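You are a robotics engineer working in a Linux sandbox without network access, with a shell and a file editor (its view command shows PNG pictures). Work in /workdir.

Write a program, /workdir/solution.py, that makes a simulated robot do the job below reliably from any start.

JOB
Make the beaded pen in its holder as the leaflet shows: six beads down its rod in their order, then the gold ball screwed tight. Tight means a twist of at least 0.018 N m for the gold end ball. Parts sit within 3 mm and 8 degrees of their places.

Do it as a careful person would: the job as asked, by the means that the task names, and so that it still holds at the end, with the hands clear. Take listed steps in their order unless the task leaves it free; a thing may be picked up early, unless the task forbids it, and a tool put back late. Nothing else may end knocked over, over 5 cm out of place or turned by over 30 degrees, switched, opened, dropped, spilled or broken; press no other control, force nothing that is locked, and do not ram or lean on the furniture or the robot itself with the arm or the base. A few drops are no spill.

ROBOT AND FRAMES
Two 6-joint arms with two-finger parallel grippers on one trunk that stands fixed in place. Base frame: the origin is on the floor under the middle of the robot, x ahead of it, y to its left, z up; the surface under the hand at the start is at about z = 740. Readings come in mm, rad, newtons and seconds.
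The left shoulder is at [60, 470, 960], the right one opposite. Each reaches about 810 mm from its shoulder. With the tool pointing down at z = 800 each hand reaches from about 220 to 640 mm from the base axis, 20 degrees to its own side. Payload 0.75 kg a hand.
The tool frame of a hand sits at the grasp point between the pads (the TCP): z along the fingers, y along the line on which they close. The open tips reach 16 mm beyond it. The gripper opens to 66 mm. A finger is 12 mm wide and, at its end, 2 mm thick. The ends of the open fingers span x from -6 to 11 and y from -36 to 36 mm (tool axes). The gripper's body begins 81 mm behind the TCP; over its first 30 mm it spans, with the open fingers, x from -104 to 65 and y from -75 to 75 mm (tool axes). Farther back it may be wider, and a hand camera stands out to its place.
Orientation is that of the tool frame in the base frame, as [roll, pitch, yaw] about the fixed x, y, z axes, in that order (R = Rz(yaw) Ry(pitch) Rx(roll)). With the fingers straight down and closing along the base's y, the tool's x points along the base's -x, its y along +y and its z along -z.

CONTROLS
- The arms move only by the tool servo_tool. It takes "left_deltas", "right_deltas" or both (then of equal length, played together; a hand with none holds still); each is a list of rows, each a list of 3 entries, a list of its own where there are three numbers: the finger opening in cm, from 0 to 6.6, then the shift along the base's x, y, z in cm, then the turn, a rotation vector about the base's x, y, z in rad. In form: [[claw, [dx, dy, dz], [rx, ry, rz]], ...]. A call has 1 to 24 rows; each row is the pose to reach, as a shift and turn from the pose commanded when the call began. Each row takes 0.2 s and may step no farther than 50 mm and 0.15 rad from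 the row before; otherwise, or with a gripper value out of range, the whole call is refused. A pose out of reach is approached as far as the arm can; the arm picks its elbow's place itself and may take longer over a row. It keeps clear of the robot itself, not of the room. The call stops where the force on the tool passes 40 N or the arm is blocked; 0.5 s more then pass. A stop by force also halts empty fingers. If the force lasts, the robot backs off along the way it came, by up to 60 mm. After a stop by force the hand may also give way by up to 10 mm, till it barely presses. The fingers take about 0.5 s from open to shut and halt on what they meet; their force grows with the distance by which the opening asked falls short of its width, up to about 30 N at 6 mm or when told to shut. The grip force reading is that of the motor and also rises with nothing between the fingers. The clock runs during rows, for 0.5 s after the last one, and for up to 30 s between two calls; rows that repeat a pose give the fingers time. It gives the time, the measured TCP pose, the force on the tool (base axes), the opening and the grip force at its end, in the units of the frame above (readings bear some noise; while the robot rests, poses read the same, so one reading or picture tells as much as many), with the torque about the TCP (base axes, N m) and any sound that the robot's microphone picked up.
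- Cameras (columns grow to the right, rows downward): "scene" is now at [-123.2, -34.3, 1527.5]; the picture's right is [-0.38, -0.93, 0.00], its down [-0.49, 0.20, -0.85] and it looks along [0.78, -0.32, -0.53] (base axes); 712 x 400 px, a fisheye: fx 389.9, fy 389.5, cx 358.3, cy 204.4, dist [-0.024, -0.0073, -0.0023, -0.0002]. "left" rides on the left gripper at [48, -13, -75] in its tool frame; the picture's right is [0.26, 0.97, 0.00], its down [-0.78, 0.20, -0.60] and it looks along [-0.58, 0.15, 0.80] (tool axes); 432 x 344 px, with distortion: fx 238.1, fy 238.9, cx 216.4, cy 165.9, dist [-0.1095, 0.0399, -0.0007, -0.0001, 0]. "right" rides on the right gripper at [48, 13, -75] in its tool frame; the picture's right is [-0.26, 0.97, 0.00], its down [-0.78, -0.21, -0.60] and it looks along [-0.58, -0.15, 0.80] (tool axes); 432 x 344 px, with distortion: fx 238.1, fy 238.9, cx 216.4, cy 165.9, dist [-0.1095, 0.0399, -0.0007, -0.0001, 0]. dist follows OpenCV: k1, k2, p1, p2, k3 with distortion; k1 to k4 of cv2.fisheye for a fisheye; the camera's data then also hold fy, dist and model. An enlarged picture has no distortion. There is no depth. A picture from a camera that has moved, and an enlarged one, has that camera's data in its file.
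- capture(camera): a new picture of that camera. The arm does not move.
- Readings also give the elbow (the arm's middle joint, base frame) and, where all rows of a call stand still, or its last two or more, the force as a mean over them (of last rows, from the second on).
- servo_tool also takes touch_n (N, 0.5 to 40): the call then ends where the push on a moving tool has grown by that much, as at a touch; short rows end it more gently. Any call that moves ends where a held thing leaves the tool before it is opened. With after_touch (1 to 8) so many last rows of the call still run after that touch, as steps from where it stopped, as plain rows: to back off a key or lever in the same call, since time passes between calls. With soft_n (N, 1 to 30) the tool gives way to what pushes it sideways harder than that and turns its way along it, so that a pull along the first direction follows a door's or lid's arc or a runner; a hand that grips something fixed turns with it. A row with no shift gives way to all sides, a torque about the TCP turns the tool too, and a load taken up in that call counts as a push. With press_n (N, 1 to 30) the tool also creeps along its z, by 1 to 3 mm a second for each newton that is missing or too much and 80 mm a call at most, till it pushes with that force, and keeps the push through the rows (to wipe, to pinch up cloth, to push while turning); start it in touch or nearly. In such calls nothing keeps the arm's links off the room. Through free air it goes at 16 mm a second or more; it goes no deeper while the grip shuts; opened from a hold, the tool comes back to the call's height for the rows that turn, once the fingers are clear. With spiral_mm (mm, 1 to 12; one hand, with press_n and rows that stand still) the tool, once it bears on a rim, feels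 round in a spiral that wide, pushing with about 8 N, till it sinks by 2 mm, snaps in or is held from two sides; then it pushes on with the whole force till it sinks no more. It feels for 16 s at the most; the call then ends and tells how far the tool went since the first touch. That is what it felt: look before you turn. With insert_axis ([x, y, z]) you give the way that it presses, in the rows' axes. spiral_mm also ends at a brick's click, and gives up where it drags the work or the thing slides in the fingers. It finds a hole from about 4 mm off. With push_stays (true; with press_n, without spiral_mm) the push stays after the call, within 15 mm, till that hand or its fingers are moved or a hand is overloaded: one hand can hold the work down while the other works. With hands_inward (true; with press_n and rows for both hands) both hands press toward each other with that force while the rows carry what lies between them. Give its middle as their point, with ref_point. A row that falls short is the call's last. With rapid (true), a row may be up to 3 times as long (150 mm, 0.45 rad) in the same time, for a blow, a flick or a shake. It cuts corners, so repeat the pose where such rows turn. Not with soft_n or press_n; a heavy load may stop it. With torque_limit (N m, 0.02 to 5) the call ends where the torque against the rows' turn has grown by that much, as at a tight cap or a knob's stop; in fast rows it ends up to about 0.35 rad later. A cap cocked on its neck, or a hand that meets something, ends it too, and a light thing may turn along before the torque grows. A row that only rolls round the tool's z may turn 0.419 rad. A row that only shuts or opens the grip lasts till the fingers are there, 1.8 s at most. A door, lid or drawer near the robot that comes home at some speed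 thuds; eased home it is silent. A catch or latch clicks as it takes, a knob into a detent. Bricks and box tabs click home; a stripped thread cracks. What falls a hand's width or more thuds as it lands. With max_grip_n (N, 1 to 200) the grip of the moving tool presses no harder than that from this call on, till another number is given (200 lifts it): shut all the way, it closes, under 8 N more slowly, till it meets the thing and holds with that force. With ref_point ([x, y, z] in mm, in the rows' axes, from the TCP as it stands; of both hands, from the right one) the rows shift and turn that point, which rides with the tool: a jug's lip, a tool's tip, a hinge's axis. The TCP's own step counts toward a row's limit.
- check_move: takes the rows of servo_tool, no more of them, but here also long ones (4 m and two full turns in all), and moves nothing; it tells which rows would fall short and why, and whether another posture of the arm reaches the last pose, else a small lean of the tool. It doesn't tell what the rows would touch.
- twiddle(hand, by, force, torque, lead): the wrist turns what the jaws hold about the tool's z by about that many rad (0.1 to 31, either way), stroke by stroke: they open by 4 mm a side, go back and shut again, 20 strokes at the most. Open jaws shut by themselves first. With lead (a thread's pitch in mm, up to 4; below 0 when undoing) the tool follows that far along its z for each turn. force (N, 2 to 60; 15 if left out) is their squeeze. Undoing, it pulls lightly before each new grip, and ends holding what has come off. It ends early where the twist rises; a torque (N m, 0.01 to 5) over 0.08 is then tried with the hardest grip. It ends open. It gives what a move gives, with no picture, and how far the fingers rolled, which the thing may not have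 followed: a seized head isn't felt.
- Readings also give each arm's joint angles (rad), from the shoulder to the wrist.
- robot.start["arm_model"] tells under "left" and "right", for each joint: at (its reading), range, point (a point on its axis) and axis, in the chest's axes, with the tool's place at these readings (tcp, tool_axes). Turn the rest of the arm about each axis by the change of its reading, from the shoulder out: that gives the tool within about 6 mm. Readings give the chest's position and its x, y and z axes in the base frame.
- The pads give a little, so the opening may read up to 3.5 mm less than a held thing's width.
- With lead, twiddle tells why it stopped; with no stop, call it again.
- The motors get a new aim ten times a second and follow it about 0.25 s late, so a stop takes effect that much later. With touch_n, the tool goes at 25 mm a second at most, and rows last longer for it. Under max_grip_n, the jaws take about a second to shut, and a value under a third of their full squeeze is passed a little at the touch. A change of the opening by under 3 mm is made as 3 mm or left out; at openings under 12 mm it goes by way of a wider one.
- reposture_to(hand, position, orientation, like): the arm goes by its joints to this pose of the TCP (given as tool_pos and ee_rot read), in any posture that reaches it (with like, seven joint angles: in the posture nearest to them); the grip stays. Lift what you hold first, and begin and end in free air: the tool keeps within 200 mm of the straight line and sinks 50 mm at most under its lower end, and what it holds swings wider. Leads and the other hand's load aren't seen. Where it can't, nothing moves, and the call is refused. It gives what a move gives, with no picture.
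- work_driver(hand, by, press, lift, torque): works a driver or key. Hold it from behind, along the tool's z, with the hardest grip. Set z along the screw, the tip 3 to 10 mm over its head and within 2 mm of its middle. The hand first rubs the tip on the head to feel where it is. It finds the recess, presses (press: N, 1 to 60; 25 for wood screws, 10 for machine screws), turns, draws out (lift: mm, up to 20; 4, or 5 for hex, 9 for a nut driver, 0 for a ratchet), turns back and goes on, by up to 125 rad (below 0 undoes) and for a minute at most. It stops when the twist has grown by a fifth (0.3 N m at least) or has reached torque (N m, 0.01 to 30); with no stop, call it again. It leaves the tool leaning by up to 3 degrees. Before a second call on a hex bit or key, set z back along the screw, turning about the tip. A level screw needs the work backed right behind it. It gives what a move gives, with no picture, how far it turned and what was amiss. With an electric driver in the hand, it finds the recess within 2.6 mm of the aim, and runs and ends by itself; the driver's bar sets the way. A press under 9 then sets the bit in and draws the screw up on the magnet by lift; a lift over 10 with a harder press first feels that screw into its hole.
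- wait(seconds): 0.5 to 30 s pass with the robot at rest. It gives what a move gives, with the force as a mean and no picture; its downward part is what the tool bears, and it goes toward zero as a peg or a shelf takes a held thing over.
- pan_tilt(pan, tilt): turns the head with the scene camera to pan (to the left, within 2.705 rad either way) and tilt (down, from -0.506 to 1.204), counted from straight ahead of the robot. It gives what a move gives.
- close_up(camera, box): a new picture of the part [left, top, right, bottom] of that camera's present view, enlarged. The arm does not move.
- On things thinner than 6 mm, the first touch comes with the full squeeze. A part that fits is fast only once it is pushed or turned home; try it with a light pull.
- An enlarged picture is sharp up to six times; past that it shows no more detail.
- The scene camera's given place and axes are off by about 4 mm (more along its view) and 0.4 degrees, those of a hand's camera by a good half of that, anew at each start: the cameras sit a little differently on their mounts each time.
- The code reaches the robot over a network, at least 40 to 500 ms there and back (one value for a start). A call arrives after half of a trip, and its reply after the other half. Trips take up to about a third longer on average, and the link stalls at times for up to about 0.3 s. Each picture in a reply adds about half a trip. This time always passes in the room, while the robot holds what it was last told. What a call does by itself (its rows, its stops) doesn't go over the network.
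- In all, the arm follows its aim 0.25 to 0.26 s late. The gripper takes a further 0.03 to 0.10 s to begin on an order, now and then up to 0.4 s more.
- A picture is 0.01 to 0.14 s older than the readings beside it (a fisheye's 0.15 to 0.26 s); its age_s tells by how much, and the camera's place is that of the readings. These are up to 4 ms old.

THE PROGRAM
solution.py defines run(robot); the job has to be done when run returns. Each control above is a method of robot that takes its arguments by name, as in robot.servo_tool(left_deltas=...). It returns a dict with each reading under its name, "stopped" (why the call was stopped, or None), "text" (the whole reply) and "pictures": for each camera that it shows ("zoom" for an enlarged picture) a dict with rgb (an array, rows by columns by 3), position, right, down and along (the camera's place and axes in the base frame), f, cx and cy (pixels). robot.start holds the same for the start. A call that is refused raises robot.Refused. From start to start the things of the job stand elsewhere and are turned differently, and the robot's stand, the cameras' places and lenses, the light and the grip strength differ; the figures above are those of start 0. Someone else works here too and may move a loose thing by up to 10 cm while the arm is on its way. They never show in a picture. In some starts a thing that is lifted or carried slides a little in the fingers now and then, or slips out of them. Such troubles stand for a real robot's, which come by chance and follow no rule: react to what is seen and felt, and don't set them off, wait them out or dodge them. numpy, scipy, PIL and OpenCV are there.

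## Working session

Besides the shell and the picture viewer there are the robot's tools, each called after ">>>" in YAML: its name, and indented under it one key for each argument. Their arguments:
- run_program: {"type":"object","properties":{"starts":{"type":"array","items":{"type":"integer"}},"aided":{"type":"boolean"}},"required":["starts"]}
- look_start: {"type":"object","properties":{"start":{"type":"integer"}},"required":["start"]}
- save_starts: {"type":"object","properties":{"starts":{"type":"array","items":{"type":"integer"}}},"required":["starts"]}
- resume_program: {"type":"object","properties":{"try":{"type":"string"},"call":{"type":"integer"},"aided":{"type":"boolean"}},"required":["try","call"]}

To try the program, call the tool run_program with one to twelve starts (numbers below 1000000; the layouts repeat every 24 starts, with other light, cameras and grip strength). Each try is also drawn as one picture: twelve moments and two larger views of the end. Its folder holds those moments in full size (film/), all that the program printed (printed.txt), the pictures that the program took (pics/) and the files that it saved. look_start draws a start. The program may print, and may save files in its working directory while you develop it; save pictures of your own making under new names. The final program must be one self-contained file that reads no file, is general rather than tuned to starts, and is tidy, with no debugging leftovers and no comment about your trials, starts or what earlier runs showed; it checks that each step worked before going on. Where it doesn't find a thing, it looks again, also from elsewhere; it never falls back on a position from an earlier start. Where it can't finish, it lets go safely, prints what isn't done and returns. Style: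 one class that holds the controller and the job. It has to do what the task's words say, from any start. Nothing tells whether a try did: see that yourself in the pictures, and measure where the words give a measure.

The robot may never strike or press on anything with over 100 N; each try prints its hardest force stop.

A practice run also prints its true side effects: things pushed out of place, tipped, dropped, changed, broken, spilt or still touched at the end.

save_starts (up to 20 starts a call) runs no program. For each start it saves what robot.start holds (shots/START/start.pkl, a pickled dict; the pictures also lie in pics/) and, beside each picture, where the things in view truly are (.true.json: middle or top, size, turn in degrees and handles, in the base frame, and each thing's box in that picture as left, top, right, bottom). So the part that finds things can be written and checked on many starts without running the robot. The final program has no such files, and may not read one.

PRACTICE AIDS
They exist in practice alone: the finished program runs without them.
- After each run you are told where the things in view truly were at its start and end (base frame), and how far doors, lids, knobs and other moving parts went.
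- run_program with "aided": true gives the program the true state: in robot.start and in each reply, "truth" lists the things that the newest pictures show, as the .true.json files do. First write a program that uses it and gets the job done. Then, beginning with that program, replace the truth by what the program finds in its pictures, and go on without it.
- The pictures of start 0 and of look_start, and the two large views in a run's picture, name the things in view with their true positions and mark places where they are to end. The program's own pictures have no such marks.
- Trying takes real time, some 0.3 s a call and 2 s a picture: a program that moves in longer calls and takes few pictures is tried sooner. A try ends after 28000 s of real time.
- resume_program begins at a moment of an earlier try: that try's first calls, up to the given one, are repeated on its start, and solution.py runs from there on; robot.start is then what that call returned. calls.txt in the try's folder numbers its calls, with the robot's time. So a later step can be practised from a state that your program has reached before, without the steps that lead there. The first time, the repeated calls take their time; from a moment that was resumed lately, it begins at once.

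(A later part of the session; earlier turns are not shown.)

```bash
cd /workdir; sed -n 1,420p dev/parts/3_job.py
```

```text
# ---------------------------------------------------------------- the robot and its job

class PenMaker:
    """Works with one arm at a time. A step that fails raises RuntimeError; the job then looks again and retries."""

    def __init__(self, robot):
        self.robot, self.reading = robot, robot.start
        self.views = dict(robot.start["pictures"])
        self.arms = {}
        for hand in SIDE:
            self.arm = self.arms[hand] = Record(hand=hand, opening=66.0, parked=False, synced=False, rod=None,
                                                sag=JOINT_SAG.copy(), drag=JOINT_DRAG.copy(), way=np.zeros(6),
                                                skew=np.eye(3), held=None)
            self.arm.given = self.pose()[1].T @ camera_axes(self.views[hand])
            self.arm.mount = CAMERA_POINT[hand], self.arm.given
        self.pen, self.boards, self.items, self.blocks = None, [], {}, []
        self.done, self.misses, self.tried, self.released = [], [], [], None

    # Moving

    def joints(self):
        return np.delete(self.reading[self.arm.hand + "_joint angles"], 2)

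    def pose(self):
        """The tool's place and axes. The skew is what the readings are known to miss of the hand's true lean."""
        R = Rotation.from_euler("xyz", self.reading[self.arm.hand + "_ee_rot"]).as_matrix()
        return np.array(self.reading[self.arm.hand + "_tool_pos"]), self.arm.skew @ R

    def where(self, point):
        p, R = self.pose()
        return p + R @ point

    def solve(self, point, place, R):
        """Joint angles that bring a point of the tool to the place, with the tool's axes as R."""
        q = inverse(self.arm.hand, place - R @ point, self.arm.skew.T @ R, slack=1)
        if q is None:
            raise RuntimeError("a pose is out of reach")
        return q

    def play(self, steps, **options):
        """Runs the arm through pairs of joint aims and opening, one pair a row."""
        arm = self.arm
        arm.parked = False
        for first in range(0, len(steps), 24):
            p0, R0, _ = forward(arm.hand, arm.aim)
            rows = []
            for arm.aim, arm.opening in steps[first:first + 24]:
                p, R, _ = forward(arm.hand, arm.aim)
                rows.append([arm.opening / 10, ((p - p0) / 10).tolist(), rotvec(R @ R0.T).tolist()])
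            self.reading = self.robot.servo_tool(**{arm.hand + "_deltas": rows}, **options)
            if self.reading["stopped"] or any("out of reach" in key for key in self.reading):
                arm.aim, arm.synced = self.joints() - arm.sag, False
                raise RuntimeError(f"the {arm.hand} arm stopped short: {self.reading['stopped']}")

    def paced(self, aims, pace):
        """Steps of at most pace mm that lead through the joint aims."""
        aims = [self.arm.aim, *aims]
        qs = np.concatenate([np.linspace(a, b, 20) for a, b in zip(aims, aims[1:])])
        poses = [forward(self.arm.hand, q) for q in qs]
        cost = [max(np.linalg.norm(b[0] - a[0]) / pace, np.linalg.norm(rotvec(b[1] @ a[1].T)) / 0.135, 1e-9)
                for a, b in zip(poses, poses[1:])]
        run = np.concatenate([[0], np.cumsum(cost)])
        marks = np.linspace(0, run[-1], int(run[-1]) + 2)[1:]
        return [(np.array([np.interp(mark, run, joint) for joint in qs.T]), self.arm.opening) for mark in marks]

    def move(self, goal, pace=15, free=True):
        """Takes the joints to the goal, allowing for sag and drag; a move through free air refines both."""
        arm, start = self.arm, self.joints()
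        way = np.sign(goal - start) * (np.abs(goal - start) > 0.0012)
        steps = self.paced([np.where(way, q - arm.sag + way * arm.drag, arm.aim) for q in (start, goal)], pace)
        self.play(steps + steps[-1:])
        if free:
            beyond, far = (self.joints() - goal) * np.abs(way), np.abs(goal - start).max() > 0.25
            turned_back = (way != arm.way) & (not far)
            arm.sag = arm.sag + beyond * np.where(turned_back | far, 0.35, 0.55)
            arm.drag = np.clip(arm.drag - 0.25 * turned_back * way * beyond, 0.4 * JOINT_DRAG, 2 * JOINT_DRAG)
        arm.way = np.where(way, way, arm.way)

    def reach(self, point, place, R, sideways=2.0, upward=2.5):
        """Brings a point of the tool to the place. Each move scatters a little, so it may take several."""
        for _ in range(6):
            self.move(self.solve(point, place, R))
            off = self.where(point) - place
            if np.linalg.norm(off[:2]) < sideways and abs(off[2]) < upward:
                return
            if angle(self.pose()[1][:, 2], R[:, 2]) < 0.012:
                R = self.pose()[1]

    def lower(self, point, top, R, depths):
        """Lowers a point of the tool to one depth below top after the other, till it bears on something."""
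        for depth in depths:
            self.move(self.solve(point, top - depth * UP, R), pace=5, free=False)
            if depth - (top - self.where(point))[2] > 5:
                return

    def rolling(self, to, opening, start=None):
        """Steps that turn nothing but the wrist roll."""
        start = self.arm.aim[5] if start is None else start
        rolls = np.linspace(start, to, int(abs(to - start) / 0.4) + 2)[1:]
        return [(np.append(self.arm.aim[:5], roll), opening) for roll in rolls]

    def set_fingers(self, opening, **options):
        self.play([(self.arm.aim, opening)], **options)

    def let_go(self, opening):
        """Stops pressing, and then opens."""
        self.play(self.paced([self.joints() - self.arm.sag], 15))
        self.set_fingers(opening)
        self.arm.held = None

    def room(self, hand, q, opening):
        """The least distance of the whole hand from anything on the table."""
        p, R, _ = forward(hand, q)
        return gap(placed(np.vstack([finger_spheres(opening), body_spheres(hand)]), p, R), self.blocks)

    def travel(self, goal, opening=None):
        """Goes straight up, across above everything, and straight down to the goal."""
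        arm = self.arm
        for height in range(980, 1101, 30):
            over = [raised(arm.hand, q, height) for q in (self.joints(), goal)]
            if min(self.room(arm.hand, q, 66) for q in np.linspace(*over, 15)) > 30:
                break
        steps = self.paced([q - arm.sag for q in over], 42)
        self.play(steps[:-1] + [(steps[-1][0], arm.opening if opening is None else opening)])
        self.move(goal, pace=36)

    def park(self):
        """Takes the arm out of the scene camera's view, and makes sure that its aim is known."""
        arm = self.arm
        if not arm.parked and self.blocks:
            self.travel(PARKED)
        if not arm.synced:
            p, R, _ = forward(arm.hand, PARKED)
            self.reading = self.robot.reposture_to(hand=arm.hand, position=p.tolist(), like=np.insert(PARKED, 2, 0).tolist(),
                                                   orientation=Rotation.from_matrix(R).as_euler("xyz").tolist())
            arm.aim, arm.synced = PARKED, True
        arm.parked, arm.skew = True, np.eye(3)

    def use(self, hand):
        if hand != self.arm.hand:
            self.park()
            self.arm = self.arms[hand]

    # Looking

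    def zoom(self, camera, view, centre, radius):
        height, width = view["rgb"].shape[:2]
        half = min(radius * view["f"] / np.linalg.norm(centre - view["position"]), height / 2)
        u = np.clip(project(view, centre), half, [width - half, height - half])
        return self.robot.close_up(camera=camera, box=np.r_[u - half, u + half].tolist())["pictures"]["zoom"]

    def overlook(self, centre, radius):
        return develop(self.zoom("scene", self.views["scene"], np.asarray(centre, float), radius))

    def look(self, centre, radius):
        """An enlarged picture from the working hand, with the tool's pose at that moment."""
        arm = self.arm
        pic = self.zoom(arm.hand, mounted(self.views[arm.hand], arm.mount, *self.pose()), centre, radius)
        R = Rotation.from_matrix(camera_axes(pic) @ arm.given.T).as_matrix()
        p, R = pic["position"] - R @ CAMERA_POINT[arm.hand], arm.skew @ R
        fingers = [p + finger_corners(side, self.reading[arm.hand + "_opening"], 60) @ R.T for side in (-1, 1)]
        return develop(dict(mounted(pic, arm.mount, p, R), tool=(p, R)), fingers)

    def calibrate(self):
        """Finds how the hand's camera truly sits, from the silhouettes of the fingers."""
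        arm = self.arm
        for pitch in (0, 0.35, -0.35):
            self.move(PARKED + np.eye(6)[4] * pitch, pace=40)
            pics, openings = [], []
            for opening in (36, 16):
                self.set_fingers(opening)
                pic = self.look(self.where([3, 0, 5]), 32)
                pics.append(develop(mounted(pic, arm.mount, np.zeros(3), np.eye(3))))
                openings.append(self.reading[arm.hand + "_opening"])
            shift, R, share = finger_correction(pics, openings)
            if share > 0.6:
                arm.mount = (arm.mount[0] - shift - GRIP_POINT) @ R + GRIP_POINT, R.T @ arm.mount[1]
                return
        raise RuntimeError(f"the {arm.hand} camera doesn't show the fingers clearly")

    def find_pen(self):
        for pan, tilt in ((0.03, 0.85), (0.25, 0.75), (-0.2, 0.95)):
            self.reading = self.robot.pan_tilt(pan=pan, tilt=tilt)
            self.views["scene"] = self.robot.capture(camera="scene")["pictures"]["scene"]
            holders = rectangles([self.overlook(centre, 290) for centre in TILES], TABLE + 5, HOLDER, PLATE_SIZE, 1)
            if holders:
                self.pen = holders[0]
                return
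        raise RuntimeError("the pen's holder is nowhere to be seen")

    def on_pen(self, height):
        return np.append(self.pen.middle[:2], height)

    def survey(self):
        """Maps the boards and the loose parts."""
        self.park()
        tiles = [self.overlook(centre, 290) for centre in TILES]
        self.boards = rectangles(tiles, BOARD_TOP, WOOD, BOARD_SIZE, 2)
        self.items = self.identify([spot for pic, centre in zip(tiles, TILES) for spot in scatter(pic, centre, 290)])
        x, y, _ = self.pen.middle
        self.blocks = [block((x, y), TABLE, radius=2000), block((x, y), TABLE + 5, PLATE_SIZE, self.pen.yaw),
                       block((x, y), HOLDER_TOP, radius=20), block((x, y), ROD_TOP + 14, radius=12),
                       block((860, y), 1005, (300, 700))]  # the leaflet stands at the back
        self.blocks += [block((x + 80, y + side * 560), 800, (260, 330)) for side in (-1, 1)]  # boxes stand aside
        for board in self.boards:
            self.blocks.append(block(board.middle, BOARD_TOP, BOARD_SIZE, board.yaw))
            self.blocks += [block(peg, PEG_TOP, radius=5) for peg in pegs(board)]
        self.blocks += [block(item.place, item.place[2] + item.part.half + 1, radius=item.part.radius)
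                        for item in self.items.values()]

    def identify(self, spots):
        """The likeliest place of each part that is still loose, from lines of sight to things that resemble one."""
        kept, items = [], {}
        for spot in sorted(spots, key=lambda s: -s.merit):
            spot.part = {**PARTS, **SPARES}[spot.name]
            spot.place, spot.axis = resting_place(spot, self.boards), UP
            if all(np.linalg.norm(across(spot.place - other.place, spot.sight)) > 12 for other in kept):
                kept.append(spot)
        for spot in kept:
            pen = [self.on_pen(z) for z in range(HOLDER_TOP, COLLAR_TOP + int(stack_height(self.done)) + 5, 4)]
            spot.merit *= 0.4 ** any(np.linalg.norm(across(p - spot.origin, spot.sight)) < 11 for p in pen)
            spot.merit *= 0.5 ** sum(np.linalg.norm(spot.place - miss) < 15 for miss in self.misses)
        for spot in sorted(kept, key=lambda s: -s.merit):
            if spot.merit > 0.16 and spot.name not in self.done:
                items.setdefault(spot.name, spot)
        return items

    def search(self, name):
        """Looks over the table with the hands' cameras, for a part that the scene camera misses."""
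        x, y, _ = self.pen.middle
        for centre in [(x + 80, y), *product((380, 600), (y - 300, y - 100, y + 100, y + 300))]:
            centre = np.append(centre, TABLE)
            self.use("left" if centre[1] > 0 else "right")
            R = leaning(bearing(centre - SHOULDER[self.arm.hand]), 0.1)
            self.travel(self.solve(GRIP_POINT, centre + R @ [-125, 0, -240], R), opening=66)
            item = self.identify(scatter(self.look(centre, 170), centre, 170)).get(name)
            if item:
                return item
        raise RuntimeError(f"the {name} is nowhere to be seen")

    def is_on(self, name):
        """Whether the scene camera shows the part that was last let go at the rod in its place on the stack."""
        if self.released != name:
            return False
        seat = self.on_pen(COLLAR_TOP + stack_height(self.done) + PARTS[name].half + 2 * (name == BALL))
        return bool(spot(self.overlook(seat, 60), PARTS[name], seat, 7, np.eye(3), depth=0.01))

    # Picking up and setting down

    def rod(self, hand):
        """The rod's end and the hand's skew there, as that arm last measured them."""
        return self.arms[hand].rod or (self.on_pen(ROD_TOP), np.eye(3))

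    def over_rod(self, hand, axis, skewed=True):
        """Tool axes that hold a part's axis upright at the rod, and the elbow's bend there (0 if it can't be done).

        An arm with a straighter elbow moves less exactly.
        """
        tip, skew = self.rod(hand)
        lean = np.arctan2(-axis[0], -axis[2])
        R = leaning(bearing(tip - SHOULDER[hand]), lean)
        R = swing(R @ axis, UP) @ R
        q = inverse(hand, tip + 20 * UP - R @ GRIP_POINT, skew.T @ R if skewed else R, slack=0.3)
        return R, q[2] if q is not None and 0.2 < lean < 0.95 and abs(axis[1]) < 0.3 else 0

    def plan_grasp(self, item):
        """The hand, tool axes and opening that have the most room round the part and suit what comes next."""
        part, plans = item.part, []
        foot = item.place[2] - part.half
        others = [b for b in self.blocks if b[-1] > foot + 1 and np.hypot(*(b[:2] - item.place[:2])) > 9]
        upright = abs(item.axis[2]) > 0.94
        headings = np.arange(24) * np.pi / 12 + bearing(item.axis)
        tilts = np.radians((22, 27, 32, 37, 42) if upright else (-36, -28, -15, 0, 15, 28, 36, 42))
        for hand, heading, tilt in product(SIDE, headings, tilts):
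            R = leaning(heading, tilt)
            p, axis = item.place - R @ GRIP_POINT, pointing_back(part, R.T @ item.axis)
            q, high = inverse(hand, p, R), inverse(hand, p + HOVER * unit(UP - R[:, 2]), R)
            if q is None or high is None or abs(axis[1]) > 0.27 or abs(q[5] - high[5]) > 1:
                continue
            lean = np.arctan2(-axis[0], -axis[2])
            merit = np.interp(self.over_rod(hand, axis, skewed=False)[1], (0.68, 0.8, 1.05), (0, 6, 8))
            merit += np.interp(q[2], (0.53, 0.75, 1), (-3, 5, 7))
            merit -= 3 * sum(hand == old.hand and angle(R[:, 2], old.R[:, 2]) < 0.3 for old in self.tried)
            merit -= 20 * max(lean - MOST_TILT, LEAST_TILT - lean, 0) + 15 * abs(axis[1])
            merit -= 5 * abs(tilt - 0.56) * upright + 1.2 * abs(q[3]) + 0.5 * abs(q[5]) + 4 * max(0.6 - q[4], 0)
            merit -= 0.5 * max(18 - gap(placed(body_spheres(hand), p, R), self.blocks), 0)
            merit -= 0.3 * max(28 - min(self.room(hand, x, 40) for x in (high, raised(hand, high, 940))), 0)
            for margin in (7, 5, 3.5):
                opening = 2 * (part.radius + margin)
                free = min(gap(placed(finger_spheres(opening), p, R), others), 7)
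                plans.append(Record(hand=hand, R=R, opening=opening,
                                    merit=merit + free + 2 * min(free - 2, 0) + 0.6 * margin))
        if not plans:
            self.misses.append(item.place)
            raise RuntimeError(f"the {item.name} is out of reach")
        return max(plans, key=lambda plan: plan.merit)

    def hover(self, part, place, axis, R, opening):
        """Travels to a place above the part and finds it from there; None if it isn't there."""
        self.travel(self.solve(GRIP_POINT, place + HOVER * unit(UP - R[:, 2]), R), opening)
        for span in (28, 50):
            seen = recognise(self.look(place, span + 16), part, place, span, axis)
            if seen:
                return seen
        return None

    def follow(self, part, seen, span):
        """Finds the part again, within span of where it was seen."""
        seen = track(self.look(seen.centre, 18 + span), part, seen.centre, seen.R, span)
        if seen is None:
            raise RuntimeError("the part is no longer where it was seen")
        return seen

    def close_in(self, part, seen, point, R):
        """Brings a point of the tool to the part's middle in stages, looking after each; gives the part's pose."""
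        for _ in range(5):
            off = (seen.centre - self.where(point)) @ self.pose()[1]
            if np.all(np.abs(off) < (1.6, 1.8, 2)):
                break
            rise = 18 if np.linalg.norm(off) > 30 else 0
            self.reach(point, seen.centre + rise * UP, R, 1.3 + rise / 8, 1.5 + rise / 6)
            seen = self.follow(part, seen, 5 + rise / 4)
        return seen

    def inspect(self, pic):
        """Updates how the held part sits in the fingers."""
        held, (p, R) = self.arm.held, pic["tool"]
        seen = None
        if self.reading[self.arm.hand + "_opening"] > 2 * held.part.half - 5:
            seen = track(pic, held.part, p + R @ held.centre, R @ held.R, 5)
            if seen is None or seen.score < 0.5 or seen.hole < 0.4 and held.part is not PARTS[BALL]:
                seen = recognise(pic, held.part, p + R @ held.centre, 10, R @ held.axis)
        if seen is None:
            raise RuntimeError("the part isn't in the fingers")
        held.centre, held.R = R.T @ (seen.centre - p), R.T @ seen.R
        held.axis = pointing_back(held.part, held.R[:, 2])
        held.entry = held.centre - held.part.half * held.axis

    def pick(self, name):
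        item = self.items.get(name) or self.search(name)
        part = item.part
        for _ in range(3):
            plan = self.plan_grasp(item)
            self.tried.append(plan)
            self.use(plan.hand)
            seen = self.hover(part, item.place, item.axis, plan.R, plan.opening)
            if seen is None:
                self.misses.append(item.place)
                raise RuntimeError(f"the {name} isn't where it seemed to be")
            axis = seen.axis if part is PARTS[BALL] or seen.axis @ item.axis > 0 else -seen.axis
            if angle(axis, item.axis) < 0.33:
                break
            item.axis = axis
        height = -(part.vertices @ frame(item.axis)[2]).min() + 6 * (item.place[2] - part.half > BOARD_TOP + 1)
        tips = (finger_corners(1, 0, 0) * [1, 0, 1] - GRIP_POINT) @ plan.R[2]
        seen = self.close_in(part, seen, GRIP_POINT - plan.R[2] * max(2 - height - tips.min(), 0), plan.R)
        self.set_fingers(0, max_grip_n=20)
        p, R = self.pose()
        self.arm.held = Record(part=part, centre=R.T @ (seen.centre - p) * [1, 0, 1], R=R.T @ seen.R, axis=R.T @ seen.axis)
        for rise in (10, 40):
            self.move(self.solve(np.zeros(3), p + rise * UP, R), pace=rise / 2)
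        self.inspect(self.look(self.where(GRIP_POINT), 24))
        self.tried = []

    def set_down(self):
        """Stands the held part on a free place that both hands can reach, as upright as the hand can hold it."""
        hand, held, plans = self.arm.hand, self.arm.held, []
        tilt = np.clip(np.arctan2(-held.axis[0], -held.axis[2]), LEAST_TILT, MOST_TILT)
        for x, y, heading in product(range(320, 480, 25), range(-150, 151, 25), np.arange(12) * np.pi / 6):
            place, R = np.array([x, y, TABLE + held.part.half]), leaning(heading, tilt)
            q, high = (inverse(hand, place + rise * UP - R @ held.centre, R) for rise in (0, 35))
            if q is not None and high is not None and abs(q[5] - high[5]) < 1:
                free = gap(np.array([[x, y, TABLE + 2, 0]]), self.blocks[1:])
                body = gap(placed(body_spheres(hand), place - R @ held.centre, R), self.blocks[1:])
                merit = min(free, 65) + min(body, 30) - 0.12 * abs(y - 0.6 * self.pen.middle[1]) - 8 * abs(q[3])
                plans.append(Record(merit=merit - 40 * max(0.6 - q[4], 0), high=high, top=place + 35 * UP, R=R))
        if not plans:
            raise RuntimeError("there is no place to set the part down")
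        self.arm.skew = np.eye(3)
        plan = max(plans, key=lambda plan: plan.merit)
        self.travel(plan.high)
        self.lower(held.centre, plan.top, plan.R, range(10, 70, 4))
        self.let_go(2 * held.part.radius + 14)

    # Threading and screwing

    def bare(self):
        return ROD_TOP - COLLAR_TOP - stack_height(self.done)

    def find_rod(self, tip, span):
        """Sights the rod's end from two turns of the wrist; the rod's lean shows the hand's skew."""
        arm, sightings = self.arm, []
        roll = arm.aim[5]
        for by in (-0.8, 0.8, -0.4, 0.4, 0):
            self.play(self.rolling(roll + by, arm.opening))
            pic = self.look(tip - min(self.bare() / 2, 15) * UP, span + 22)
            sightings += filter(None, [sight_rod(pic, tip, UP, self.bare(), span)])
            for pair in combinations(sightings, 2):
                found, axis, misfit = locate_rod(pair, tip, UP, span)
                if misfit < 2.5 and np.linalg.norm(found - tip) < 1.5 * span:
                    self.play(self.rolling(roll, arm.opening))
                    level, p = swing(axis, UP) if self.bare() > 20 else np.eye(3), pic["tool"][0]
                    arm.skew = level @ arm.skew
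                    arm.rod = p + level @ (found - p), arm.skew
                    return arm.rod[0]
        raise RuntimeError("the rod's end doesn't show")

    def find_stub(self, tip, span):
        """The rod's end above the full stack, where too little of the rod itself shows."""
        bead = last_bead(self.look(tip - STUB * UP, span + 16), tip - STUB * UP, span)
        if bead is None:
            raise RuntimeError("the last bead doesn't show on the rod")
        return bead + STUB * UP

    def learn_rod(self):
        """Finds where the rod is for this arm, if it is within its reach."""
        for lean, least_bend in ((0.52, 0.9), (0.63, 0.9), (0.74, 0.9), (0.8, 0.6)):
            R, bend = self.over_rod(self.arm.hand, -turn("y", lean)[:, 2])
```

```bash
cd /workdir; sed -n 420,700p dev/parts/3_job.py
```

```text
            R, bend = self.over_rod(self.arm.hand, -turn("y", lean)[:, 2])
            if bend > least_bend:
                tip = self.on_pen(ROD_TOP)
                self.travel(self.solve(GRIP_POINT, tip + 40 * UP, R), opening=40)
                self.find_rod(tip, 32)
                return

    def threading_axes(self):
        """Tool axes that hold the held part upright at the rod, or None if this hand can't."""
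        R, bend = self.over_rod(self.arm.hand, self.arm.held.axis)
        return R if bend > 0.6 else None

    def align(self, tip):
        """Brings the held part's hole just above the rod's end, which must stay in view; gives that end."""
        held = self.arm.held
        for more in (0, 2, 4):
            R = self.threading_axes()
            if R is None:
                raise RuntimeError("the part has turned in the fingers")
            below = R @ unit(across(-held.axis, unit(held.centre - self.arm.mount[0])))
            clear = ((held.part.vertices @ held.R.T @ R.T @ below).max() + 4) / -below[2] - held.part.half + more
            self.reach(held.entry, tip + clear * UP, R, 1.5, 2)
            pic = self.look(tip + 8 * UP, 27)
            self.inspect(pic)
            if held.part is PARTS[BALL]:
                tip = self.find_stub(tip, 6)
            elif sighting := sight_rod(pic, tip, UP, self.bare(), 4):
                tip = locate_rod([sighting], tip, UP, 3)[0]
            else:
                continue
            if angle(R @ held.axis, UP) < 0.06:
                break
        return tip, R

    def is_caught(self, tip):
        """Whether the rod is inside the held part: a bead has sunk past its end, the ball sits square above the stack."""
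        held = self.arm.held
        pic = self.look(self.where(held.entry), 30)
        self.inspect(pic)
        if held.part is not PARTS[BALL]:
            went = self.where(held.entry) - tip
            return np.linalg.norm(went[:2]) < 4.5 and went[2] < -8
        seat = pic["tool"][0] + pic["tool"][1] @ held.centre - SEATED * UP
        bead = last_bead(pic, seat, 6)
        return bead is not None and np.linalg.norm((seat - bead)[:2]) < 1.8 and (seat - bead)[2] < 1.2

    def thread(self):
        """Lowers the held part on to the rod, and lets go once the rod is inside it."""
        arm, held = self.arm, self.arm.held
        tip, arm.skew = self.rod(arm.hand)
        self.travel(self.solve(held.entry, tip + (20 if arm.rod else 32) * UP, self.threading_axes()))
        find, depths = self.find_rod, np.linspace(3, min(self.bare() - 5, 30), 4)
        if held.part is PARTS[BALL]:
            find, depths = self.find_stub, (2, 6)
        for ahead in (0, 0, 0, 1.7, -1.7, 0):
            tip, R = self.align(find(tip, 12 if arm.rod else 35))
            top = tip + ahead * unit(across(R[:, 2], UP))
            self.reach(held.entry, top + 4 * UP, R, 0.9, 2.5)
            self.lower(held.entry, top, R, depths)
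            if self.is_caught(tip):
                self.let_go(2 * held.part.radius + 14)
                return
            self.reach(held.entry, tip + 20 * UP, R, 4, 4)
        raise RuntimeError("the part won't go on the rod")

    def put_on(self, name):
        """Takes the part to the rod; if it can't be threaded as it was picked up, it is first set down better."""
        for _ in range(5):
            self.survey()
            if self.is_on(name):
                return
            self.pick(name)
            if self.threading_axes() is None:
                self.set_down()
            else:
                self.thread()
                self.released = name
        raise RuntimeError(f"the {name} doesn't get on to the rod")

    def twist(self):
        """The moment against the tightening turn of the wrist roll."""
        return -np.array(self.reading[self.arm.hand + "_moment"]) @ (self.arm.skew.T @ self.pose()[1][:, 2])

    def stroke(self, by):
        """Takes the ball lightly and turns it; gives by how much that was harder than turning the empty hand."""
        arm = self.arm
        way = SIDE[arm.hand]
        self.play([(arm.aim, 0), *self.rolling(arm.aim[5] + way * by, 0)], max_grip_n=8)
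        if self.reading[arm.hand + "_opening"] < 12:
            raise RuntimeError("the fingers have lost the ball")
        twist = self.twist()
        self.play([(arm.aim, 26), *self.rolling(arm.aim[5] + way * 0.08, 26)])
        return twist - self.twist()

    def tighten(self):
        """Turns the ball stroke by stroke with the wrist roll, till it is down and the fingers slip round it.

        The hand stands as upright as its reach allows; the more it leans, the shorter its strokes must be.
        """
        ball, plans = PARTS[BALL], list(product(np.arange(0.21, 0.8, 0.02), SIDE))
        tilt, hand = max(plans, key=lambda plan: min(self.over_rod(plan[1], -turn("y", plan[0])[:, 2])[1], 0.78))
        self.use(hand)
        arm = self.arm
        tip, arm.skew = self.rod(hand)
        R = leaning(bearing(tip - SHOULDER[hand]), tilt)
        seen = self.hover(ball, tip + 4 * UP, UP, R, 26)
        if seen is None:
            raise RuntimeError("the ball isn't on the rod")
        middle, most = arm.aim[5], np.arcsin(min(0.27 / np.sin(tilt), 1))
        start, turned, slips = 0, 0, 0
        while turned < 70:
            seen = self.close_in(ball, seen, SPIN_POINT, R @ turn("z", start))
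            end = min(0.6 + turned / 3, most)
            turned += end - start
            slips = slips + 1 if self.stroke(end - start) > 0.04 else 0
            start = 0 if slips == 2 else -min(turned / 3, most)
            self.play(self.rolling(middle + SIDE[hand] * start, 26))
            seen = self.follow(ball, seen, 5)
            if slips == 2:
                bead = self.find_stub(seen.centre - 3 * UP, 6) - STUB * UP
                if np.linalg.norm(seen.centre - bead) < SCREWED + 0.8:
                    return
                slips = 0
        raise RuntimeError("the ball doesn't come tight")

    # The job

    def persist(self, step, *args):
        """Runs a step; after each failure the hand is emptied and taken away, and the step is tried again."""
        for tries_left in range(5, -1, -1):
            try:
                return step(*args)
            except (RuntimeError, self.robot.Refused) as trouble:
                print("Setback:", trouble)
                self.clear_hand()
                if not tries_left:
                    raise RuntimeError(trouble) from None

    def clear_hand(self):
        """Sets down whatever the hand still holds and parks it."""
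        arm = self.arm
        for _ in range(3):
            try:
                if arm.held and self.reading[arm.hand + "_opening"] > 5:
                    self.set_down()
                elif arm.opening < 20:
                    self.let_go(30)
                return self.park()
            except (RuntimeError, self.robot.Refused) as trouble:
                print("Setback:", trouble)

    def prepare(self):
        for self.arm in self.arms.values():
            self.park()
            self.calibrate()
            self.arm.parked = True
        self.find_pen()
        self.survey()
        for hand in SIDE:
            self.use(hand)
            self.persist(self.learn_rod)

    def make(self):
        try:
            self.prepare()
            for name in PARTS:
                self.persist(self.put_on, name)
                self.done.append(name)
            self.persist(self.tighten)
            self.park()
            print("The pen is finished.")
        except (RuntimeError, self.robot.Refused) as trouble:
            left = [f"the {name} isn't on the rod" for name in PARTS if name not in self.done]
            print(f"Not done ({trouble}):", "; ".join(left + ["the ball isn't screwed tight"]))


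def run(robot):
    PenMaker(robot).make()
```

```bash
cd /workdir; cat dev/parts/2_vision.py
```

```text
# ---------------------------------------------------------------- pictures

def camera_axes(pic):
    return np.transpose([pic[key] for key in CAMERA_AXES])


def mounted(pic, mount, p, R):
    """The picture with the pose of a camera that has this mount on a tool at p and R."""
    return dict(pic, position=p + R @ mount[0], **dict(zip(CAMERA_AXES, (R @ mount[1]).T)))


def project(pic, points):
    d = np.asarray(points, float) - pic["position"]
    x = np.stack([d @ pic["right"], d @ pic["down"]], -1) / np.maximum(d @ pic["along"], 1.0)[..., None]
    r = np.linalg.norm(x, axis=-1, keepdims=True) + 1e-12
    if pic.get("model") == "fisheye":
        t = np.arctan(r)
        x = x * t / r * (1 + sum(k * t ** (2 * i + 2) for i, k in enumerate(pic["dist"])))
    elif "dist" in pic:
        x = x * (1 + pic["dist"][0] * r**2 + pic["dist"][1] * r**4)
    return x * [pic["f"], pic.get("fy", pic["f"])] + [pic["cx"], pic["cy"]]


def ray(pic, u):
    u = np.asarray(u, float)
    return unit(pic["along"] * pic["f"] + (u[..., :1] - pic["cx"]) * pic["right"] + (u[..., 1:] - pic["cy"]) * pic["down"])


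def at_height(origin, direction, z):
    return origin + direction * (z - origin[2]) / direction[..., 2:]


def sample(image, u, border=cv2.BORDER_REPLICATE):
    u = np.asarray(u, np.float32)
    values = cv2.remap(image, u.reshape(-1, u.shape[-2], 2), None, cv2.INTER_LINEAR, borderMode=border)
    return values.reshape(u.shape[:-1] + image.shape[2:])


def develop(pic, covers=()):
    """Adds "tone", the colours relative to the grey table, and "clear", which is 0 on the covering bodies."""
    rgb = cv2.GaussianBlur(pic["rgb"].astype(np.float32), (0, 0), 0.7) + 2
    clear = np.ones(rgb.shape[:2], np.float32)
    for corners in covers:
        cv2.fillConvexPoly(clear, cv2.convexHull(np.round(project(pic, corners)).astype(np.int32)), 0)
    some = rgb[::4, ::4][clear[::4, ::4] > 0]
    grey = some[(np.ptp(some, axis=1) < 0.13 * some.sum(1)) & (some.sum(1) > 210)]
    white = np.median(grey, 0) if len(grey) > 100 else np.float32([140, 133, 118])
    return dict(pic, tone=rgb / white, clear=cv2.erode(clear, np.ones((7, 7))))


def facing(pic, centre, scale, span, up=None):
    """The picture as a camera aimed straight at the centre would show it, with scale pixels to the mm."""
    along = unit(centre - pic["position"])
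    down = unit(across(pic["down"] if up is None else -up, along))
    half = int(scale * span)
    view = dict(position=pic["position"], right=np.cross(down, along), down=down, along=along, cx=half, cy=half,
                f=scale * np.linalg.norm(centre - pic["position"]))
    u = project(pic, pic["position"] + 100 * ray(view, pixels(view)))
    smooth = cv2.GaussianBlur(pic["tone"], (0, 0), max(0.5 * pic["f"] / view["f"], 0.3))
    return dict(view, tone=sample(smooth, u), clear=sample(pic["clear"], u, cv2.BORDER_CONSTANT))


def likeness(tone, colour):
    """From 0 to 1, how well each pixel has the colour; paler or deeper tints of it count too."""
    shade = tone.mean(-1)
    off = tone[..., :2] / (3 * shade[..., None]) - colour.tint
    hue = np.array(colour.tint) - 1 / 3
    if np.linalg.norm(hue) > 0.05:
        deeper = off @ unit(hue)
        off = off - (deeper * np.where(deeper > 0, 0.75, 0.45))[..., None] * unit(hue)
    lit = np.clip((shade - colour.shade[0]) / 0.1 + 1, 0, 1) * np.clip((colour.shade[1] - shade) / 0.1, 0, 1)
    return (np.exp(-0.5 * (off**2).sum(-1) / 0.025**2) * lit).astype(np.float32)


def grain(view, faint):
    """Edge directions as the cosine and sine of their doubled angle, faded where an edge is faint."""
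    root = np.sqrt(view["tone"])
    root -= 0.9 * cv2.GaussianBlur(root, (0, 0), 3)
    gx, gy = cv2.Sobel(root, cv2.CV_32F, 1, 0) / 8, cv2.Sobel(root, cv2.CV_32F, 0, 1) / 8
    xx, yy, xy = (gx * gx).sum(2), (gy * gy).sum(2), (gx * gy).sum(2)
    weight = view["clear"] / (xx + yy + faint**2)
    return (xx - yy) * weight, 2 * xy * weight


def stencil(points, values):
    """A filter kernel that holds the values at the points."""
    k = int(np.abs(points).max()) + 4
    kernel = np.zeros((2 * k + 1, 2 * k + 1, values.shape[1]), np.float32)
    x, y = np.round(points + k).astype(int).T
    np.add.at(kernel, (y, x), values)
    return cv2.GaussianBlur(kernel, (0, 0), 0.9)


def match(field, points, normals, weights):
    """For each place in the picture, how well its edges run along an outline laid there."""
    nx, ny = normals.T
    kernel = stencil(points, (weights * np.array([nx * nx - ny * ny, 2 * nx * ny])).T)
    return sum(cv2.filter2D(field[i], -1, kernel[..., i]) for i in (0, 1))


def pixels(view):
    return np.dstack(np.meshgrid(*[np.arange(2 * view["cx"] + 1)] * 2))


def within(view, radius):
    return np.linalg.norm(pixels(view) - view["cx"], axis=2) <= radius


def outline(pic, corners, count):
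    """Evenly spaced points on the silhouette of a convex body, and their outward normals in the picture."""
    u = project(pic, corners)
    hull = cv2.convexHull(u.astype(np.float32), returnPoints=False)[:, 0]
    hull = np.append(hull, hull[0])
    step = np.diff(u[hull], axis=0) + 1e-9
    run = np.concatenate([[0], np.cumsum(np.linalg.norm(step, axis=1))])
    marks = (np.arange(count) + 0.5) / count * run[-1]
    k = np.searchsorted(run, marks) - 1
    t = ((marks - run[k]) / np.diff(run)[k])[:, None]
    return corners[hull[k]] * (1 - t) + corners[hull[k + 1]] * t, unit(step[k])[:, ::-1] * [1, -1]


def edges(pic, u, normals, reach, colour=None):
    """Offsets in pixels and merits of the three best colour steps along each normal, with the colour on its inside."""
    s = np.arange(-reach - 14, reach + 14, 0.5)
    beside = np.linspace(-2.4, 2.4, 5)[:, None, None] * (normals[:, ::-1] * [1, -1])[:, None, None]
    tone = sample(pic["tone"], u[:, None, None] + s[:, None] * normals[:, None, None] + beside).mean(1)
    fine, coarse = (gaussian_filter1d(2 * np.sqrt(tone), width, axis=1, order=1) for width in (1.6, 6))
    step = np.maximum(((fine - 0.8 * coarse) * fine).sum(2), 0) / (np.linalg.norm(fine, axis=2) + 1e-9)
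    peak = (step >= np.roll(step, 1, 1)) & (step > np.roll(step, -1, 1)) & (np.abs(s) <= reach)
    merit = peak * step**2 / (step**2 + 0.009**2)
    if colour:
        like = likeness(tone, colour)
        merit *= 0.82 + 0.18 * (np.roll(like, 16, 1) - np.roll(like, -6, 1))
    i, k = np.arange(len(u))[:, None], np.clip(np.argsort(-merit, 1)[:, :3], 1, len(s) - 2)
    a, b, c = step[i, k - 1], step[i, k], step[i, k + 1]
    return s[k] + 0.25 * (a - c) / np.minimum(a - 2 * b + c, -1e-9) * peak[i, k], merit[i, k]


def visible(pic, u):
    return sample(pic["clear"], u, cv2.BORDER_CONSTANT) > 0.99


def leverage(pic, points, normals, pivot):
    """Pixels by which each outline point moves along its normal, per mm of shift and per rad of turn."""
    d = points - pic["position"]
    depth = (d @ pic["along"])[:, None]
    n = normals[:, :1] * pic["right"] + normals[:, 1:] * pic["down"]
    per_mm = (n - (n * d).sum(1, keepdims=True) / depth * pic["along"]) * pic["f"] / depth
    return np.c_[per_mm, np.cross(points - pivot, per_mm)]


def consensus(J, offsets, merits, width, stiffness, rest, draws=1):
    """The x, drawn toward rest, for which most rows of J x come within width of one of their offsets.

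    It is sought from x = 0 and from random draws of the offsets. Also gives the merit that each row attains.
    """
    weights = merits * (np.random.default_rng(0).random((draws, *merits.shape)) < 0.15)
    weights[0] = merits * np.exp(-0.5 * (offsets / (3 * width)) ** 2)
    for ease in (2.5, 1.6, 1.2, 1, 1):
        A = (J.T * weights.sum(2)[:, None]) @ J + np.diag(stiffness)
        x = np.linalg.solve(A, ((weights * offsets).sum(2) @ J + stiffness * rest)[..., None])[..., 0]
        weights = merits * np.exp(-0.5 * ((offsets - (x @ J.T)[..., None]) / (ease * width)) ** 2)
    best = (weights.max(2).sum(1) - 0.5 * (x - rest) ** 2 @ stiffness / width**2).argmax()
    return x[best], weights[best].max(1)


def mouth(part, centre, axis, radius=MOUTH_RADIUS):
    """Points on the rim of the hole at the end to which the axis points."""
    t = np.arange(24)[:, None] * np.pi / 12
    a = unit(np.cross(axis, [0.3, 0.9, 0.1]))[..., None, :]
    axis = axis[..., None, :]
    return centre + axis * part.half + radius * (a * np.cos(t) + np.cross(axis, a) * np.sin(t))


def spot(pic, part, centre, span, R=None, depth=0.2):
    """The likeliest places of a part within span of the line of sight to centre, the best first.

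    Its distance may differ by the share depth. Without its axes R the part is sought as a ball.
    """
    scale = 2.5
    view = facing(pic, centre, scale, span + 16)
    field, like = grain(view, 0.008), likeness(view["tone"], part) * view["clear"]
    points, normals = CIRCLE * part.size * scale, CIRCLE
    if R is not None:
        points, normals = outline(view, centre + part.vertices @ R.T, 90)
        points = project(view, points) - view["cx"]
    area, found = within(view, span * scale), []
    for zoom in np.exp(np.linspace(-depth, depth, 2 * int(np.ceil(depth / 0.05)) + 1)):
        k = int(np.abs(points).max() * zoom)
        inside = cv2.fillConvexPoly(np.zeros((2 * k + 1,) * 2, np.float32), np.int32(np.round(0.8 * zoom * points + k)), 1)
        merit = match(field, points * zoom, normals, 1 / 90) * cv2.filter2D(like, -1, inside / inside.sum()) * area
        _, top, _, u = cv2.minMaxLoc(merit)
        found.append((top, view["position"] + ray(view, u) * view["f"] / scale / zoom))
    return [place for top, place in sorted(found, key=lambda f: -f[0]) if top > 0.1]


def fit(pic, part, centre, R, freedom=0.3):
    """Moves the part's model until its silhouette and the rim of its hole lie on the picture's edges.

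    score and hole tell which share of the two lies on an edge; freedom is how far R may be wrong.
    """
    scale = pic["f"] / ((centre - pic["position"]) @ pic["along"])
    first = centre, R
    for reach, draws in ((1.6, 60), (1.0, 60), (0.4, 1)):
        points, normals = outline(pic, centre + part.vertices @ R.T, 72)
        steps = edges(pic, project(pic, points), normals, max(reach * scale, 2), part)
        toward = R[:, 2] @ unit(pic["position"] - centre)
        if toward < -0.3 or toward > 0.3 and part is not PARTS[BALL]:
            rim, rim_normals = outline(pic, mouth(part, centre, R[:, 2] * np.sign(toward)), 24)
            steps = np.concatenate([steps, edges(pic, project(pic, rim), rim_normals, max(reach * scale / 2, 2))], 1)
            points, normals = np.r_[points, rim], np.r_[normals, rim_normals]
        x, good = consensus(leverage(pic, points, normals, centre), *steps, 0.2 + 0.05 * (1 + reach) * scale,
                            0.5 / np.repeat([15, freedom], 3) ** 2, np.r_[first[0] - centre, rotvec(first[1] @ R.T)], draws)
        centre, R = centre + x[:3], Rotation.from_rotvec(x[3:]).as_matrix() @ R
    seen = visible(pic, project(pic, points[:72]))
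    seen = seen / max(seen.sum(), 30)
    colour = likeness(sample(pic["tone"], project(pic, centre + 0.7 * (points[:72] - centre))), part) @ seen
    score = (0.7 * good[:72] @ seen + 0.3 * good[:72].mean()) * min(colour / 0.4, 1)
    return Record(centre=centre, R=R, axis=R[:, 2], score=score, hole=good[72:].sum() / 24)


def hole_direction(pic, part, centre):
    """The direction from the part's middle in which the rim of a hole shows best."""
    k = np.arange(5000) + 0.5
    z = 1 - k / 2500
    axes = np.c_[np.sqrt(1 - z * z) * np.cos(k * 2.39996), np.sqrt(1 - z * z) * np.sin(k * 2.39996), z]
    axes = axes[axes @ unit(pic["position"] - centre) > 0.3]
    light = np.log(pic["tone"].mean(2))
    rings = [project(pic, mouth(part, centre, axes, MOUTH_RADIUS + more)) for more in (-0.4, 0.4, 1.0)]
    inner, outer, beyond = (sample(light, ring) for ring in rings)
    contrast = np.sqrt(np.abs(inner - outer) + 0.01) - np.sqrt(np.abs(beyond - outer) + 0.01)
    return axes[(contrast * visible(pic, rings[2])).mean(1).argmax()]


def track(pic, part, centre, R, span, freedom=0.3):
    """The pose of a part that should lie within span of centre, turned about as R; None if it doesn't show."""
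    starts = spot(pic, part, centre, span, R, depth=span / np.linalg.norm(centre - pic["position"]))
    fits = [fit(pic, part, start, R, freedom=freedom) for start in (centre, *starts[:2])]
    best = max(fits, key=lambda f: f.score + f.hole)
    return best if best.score > 0.35 and np.linalg.norm(best.centre - centre) < span + 3 else None


def recognise(pic, part, centre, span, axis=UP):
    """The pose of a part within span of centre, whichever way it is turned; None if it doesn't show."""
    starts = spot(pic, part, centre, span, frame(axis))[:3] + spot(pic, part, centre, span)[:2]
    if not starts:
        return None
    spins = [turn("z", a) for a in ((0, 0.26, 0.52) if part.sides == 8 else (0,))]

    def best_fit(middles, axes):
        return max((fit(pic, part, m, frame(a) @ spin) for m, a, spin in product(middles, axes, spins)), key=merit)

    def merit(f):
        return f.score + max(f.hole - 0.3, 0) + 0.1 * (f.axis @ axis > 0.96)

    best = best_fit(starts, [axis])
    if best.score < 0.55 or best.hole < 0.5:
        lying = [np.array([np.cos(a), np.sin(a), 0]) for a in np.arange(6) * np.pi / 6]
        middle = best.centre if best.score > 0.4 else starts[0]
        best = max(best, best_fit([middle], [-hole_direction(pic, part, middle), *lying]), key=merit)
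    return best if best.score > 0.35 else None


def last_bead(pic, centre, span):
    """The middle of the bead that tops the full stack, or None if it doesn't show within span of centre."""
    seen = track(pic, PARTS[LAST_BEAD], centre, np.eye(3), span, freedom=0.05)
    return seen.centre if seen else None


def rod_merit(view, r, length, slant):
    """For each place, how much it looks like the round, glinting top of a grey bar that hangs from it at this slant."""
    field, light = grain(view, 0.014), cv2.GaussianBlur(np.log(view["tone"].min(2)), (0, 0), 0.15 * r)
    ring = np.zeros((2 * int(r) + 1,) * 2, np.uint8)
    glint = light - cv2.dilate(light, cv2.circle(ring, (int(r),) * 2, int(0.75 * r), 1))
    glint = np.clip(cv2.dilate(glint * view["clear"], np.ones((7, 7))) / 0.15, 0, 1)
    cap = np.array([(np.cos(a), -np.sin(a)) for a in np.linspace(0.3, np.pi - 0.3, 15)])
    top = match(field, cap * r, cap, 0.7 / 15) + 0.8 * glint
    shaft, beyond = np.arange(0, length), np.arange(-4.5 * r, -1.3 * r)
    weights = np.r_[np.full(len(shaft), 1 / len(shaft)), np.full(len(beyond), -0.5 / len(beyond))]
    grey, merits = likeness(view["tone"], STEEL), []
    for down, right in ((np.array([np.sin(a), np.cos(a)]), np.array([np.cos(a), -np.sin(a)])) for a in slant):
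        line, normals = np.r_[shaft, beyond][:, None] * down, np.tile(right, (len(weights), 1))
        sides = [match(field, line + s * r * right, normals, weights) for s in (-1, 1)]
        body = cv2.filter2D(grey, -1, stencil(line[:len(shaft)], weights[:len(shaft), None]))
        merits.append(np.minimum(*sides) + 0.3 * sum(sides) + 0.5 * body + top)
    return np.max(merits, 0), slant[np.argmax(merits, 0)]


def sight_rod(pic, tip, axis, bare, span):
    """The rod's bare end within span of tip, or None if it doesn't show.

    Gives the line of sight to the middle of its round top and the normal of the plane through camera and rod.
    """
    scale, r = 5.0, 5.0 * ROD_RADIUS
    length = scale * min(bare - 2.5, 40) * np.sin(angle(axis, unit(tip - pic["position"])))
    view = facing(pic, tip - ROD_RADIUS * axis, scale, span + 15, axis)
    merits, slants = rod_merit(view, r, min(length, 70), np.linspace(-0.2, 0.2, 9))
    _, merit, _, (column, row) = cv2.minMaxLoc(merits * within(view, span * scale))
    top, slant = view["position"] + ray(view, (column, row)) * view["f"] / scale, slants[row, column]
    view = facing(pic, top, scale, length / scale + 4, -view["down"])
    u = np.array([view["cx"], view["cy"]], float)
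    for reach, run in ((0.7, min(length, 90)), (0.6, length), (0.4, length)):
        down, right = np.array([np.sin(slant), np.cos(slant)]), np.array([np.cos(slant), -np.sin(slant)])
        t = np.arange(0, run, 2.0)
        middle, normals = u + t[:, None] * down, np.tile(right, (len(t), 1))
        (a, b), merits = np.stack([edges(view, middle + s * r * right, s * normals, reach * scale) for s in (-1, 1)], 1)[..., :1]
        merits = np.sqrt(merits.prod(0)) * visible(view, middle)[:, None] / (1 + ((a + b) / 2.5) ** 4)
        x, _ = consensus(np.c_[np.ones(len(t)), t], (b - a) / 2, merits, 0.18 * reach * scale, np.array([0.01, 100]), 0)
        u, slant = u + x[0] * right, slant + x[1]
    sight = ray(view, u)
    normal = unit(np.cross(sight, ray(view, u + 50 * np.array([np.sin(slant), np.cos(slant)]))))
    sighting = Record(origin=pic["position"], sight=sight, normal=normal, length=length / scale, merit=merit)
    return sighting if merit > 1.7 else None


def locate_rod(sightings, tip, axis, doubt):
    """The tip and direction of the rod that fit the sightings, given a guess that is doubt mm unsure."""
    rows, wanted = list(np.eye(3) / doubt), list((tip - ROD_RADIUS * axis) / doubt)
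    spread = (np.eye(3) - np.outer(axis, axis)) / 0.06**2
    for s in sightings:
        for direction, error in ((s.normal, 0.2), (np.cross(s.normal, s.sight), 0.6)):
            rows.append(direction / error)
            wanted.append(direction @ s.origin / error)
        spread += np.outer(s.normal, s.normal) * (s.length / 0.2) ** 2
    middle = np.linalg.lstsq(np.array(rows), np.array(wanted), rcond=None)[0]
    found = np.linalg.eigh(spread)[1][:, 0]
    found *= np.sign(found @ axis)
    return middle + ROD_RADIUS * found, found, np.abs(np.array(rows) @ middle - wanted)[3:].max()


def finger_correction(pics, openings):
    """Shift and turn that lay the finger models on their silhouettes, and the share of points that then fit."""
    shift, R = np.zeros(3), np.eye(3)
    for reach in (6, 4, 2.5, 1.5, 1, 0.6, 0.6):
        J, off, weights = [], [], []
        for (pic, opening), side in product(zip(pics, openings), (-1, 1)):
            corners = (finger_corners(side, opening, 40) - GRIP_POINT) @ R.T + GRIP_POINT + shift
            points, normals = outline(pic, corners, 150)
            near = points[:, 2] - shift[2] > -10
            points, normals, scale = points[near], normals[near], pic["f"] / 100
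            u, s = project(pic, points), np.arange(-reach * scale, reach * scale, 0.25)
            rise = gaussian_filter1d(sample(pic["tone"].mean(2), u[:, None] + s[:, None] * normals[:, None]), 4, order=1)
            J.append(leverage(pic, points, normals, GRIP_POINT + shift) / scale)
            off.append(s[rise.argmax(1)] / scale)
            weights.append((rise.max(1) > 0.007) * visible(pic, u))
        x, good = consensus(np.concatenate(J), np.concatenate(off)[:, None], np.concatenate(weights)[:, None], reach / 4,
                            np.repeat([0.002, 150 * reach**4], 3), np.r_[-shift, -rotvec(R)])
        shift, R = shift + x[:3], Rotation.from_rotvec(x[3:]).as_matrix() @ R
    return shift, R, good.mean()


def from_above(pics, z, colour):
    """A map of a colour over the table at height z, and the place of each of its 2 mm cells."""
    x, y = np.meshgrid(np.arange(250, 780, 2.0), np.arange(-480, 560, 2.0))
    places = np.dstack([x, y, np.full_like(x, z)])
    like, count = np.zeros(x.shape, np.float32), np.full(x.shape, 1e-3, np.float32)
    for pic in pics:
        u = project(pic, places)
        clear = sample(pic["clear"], u, cv2.BORDER_CONSTANT)
        like += clear * sample(likeness(pic["tone"], colour), u)
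        count += clear
    return np.minimum(like / count / 0.6, 1), places


def rectangles(pics, z, colour, size, count):
    """Middle and yaw of up to count rectangles of that colour and size that lie at height z."""
    like, places = from_above(pics, z, colour)
    k = int(np.hypot(*size) / 4) + 8
    x, y = np.meshgrid(*[np.arange(-k, k + 1) * 2.0] * 2)
    yaws, merits = np.radians(np.arange(-90, 90, 2)), []
    for yaw in yaws:
        out = np.maximum(np.abs(x * np.cos(yaw) + y * np.sin(yaw)) - size[0] / 2,
                         np.abs(y * np.cos(yaw) - x * np.sin(yaw)) - size[1] / 2)
        inside, border = (out < 0) * (1 + 3 * (out > -8)), (out > 0) & (out < 8)
        merits.append(cv2.filter2D(like, -1, np.float32(inside / inside.sum() - border / border.sum())))
    merit, best = np.max(merits, 0), np.argmax(merits, 0)
    found = []
    for _ in range(count):
        _, top, _, (column, row) = cv2.minMaxLoc(merit)
        if top > 0.55:
            found.append(Record(middle=places[row, column], yaw=yaws[best[row, column]], merit=top))
        merit[np.linalg.norm(places - places[row, column], axis=2) < min(size)] = 0
    return found


def scatter(pic, centre, span):
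    """Places round the centre where a bead or the ball may lie, each as a line of sight with its merit."""
    scale = 1.3
    view = facing(pic, centre, scale, span)
    field, sights = grain(view, 0.008), ray(view, pixels(view))
    radii = 7 * 1.06 ** np.arange(20)
    rings = np.array([match(field, CIRCLE * r, CIRCLE, 1 / 90) for r in radii])
    rings = np.maximum(rings, np.maximum(np.roll(rings, 1, 0), np.roll(rings, -1, 0)))
    places = at_height(view["position"], sights, BOARD_TOP)
    on_table = (places[..., 0] > 250) & (places[..., 0] < 730) & (sights[..., 2] < 0)
    pixels_per_mm = view["f"] / np.linalg.norm(places - view["position"], axis=2)
    found = []
    for name, part in {**PARTS, **SPARES}.items():
        index = np.clip(np.round(np.log(part.size * pixels_per_mm / 7) / np.log(1.06)), 1, 18).astype(int)
        like = cv2.blur(likeness(view["tone"], part) * view["clear"], (int(1.3 * scale * part.size),) * 2)
        merit = np.take_along_axis(rings, index[None], 0)[0] * like * on_table
        peaks = np.argwhere((merit > 0.25) & (merit == cv2.dilate(merit, np.ones((21, 21)))))
        found += [Record(merit=merit[i, j], name=name, origin=view["position"], sight=sights[i, j]) for i, j in peaks]
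    return found
```

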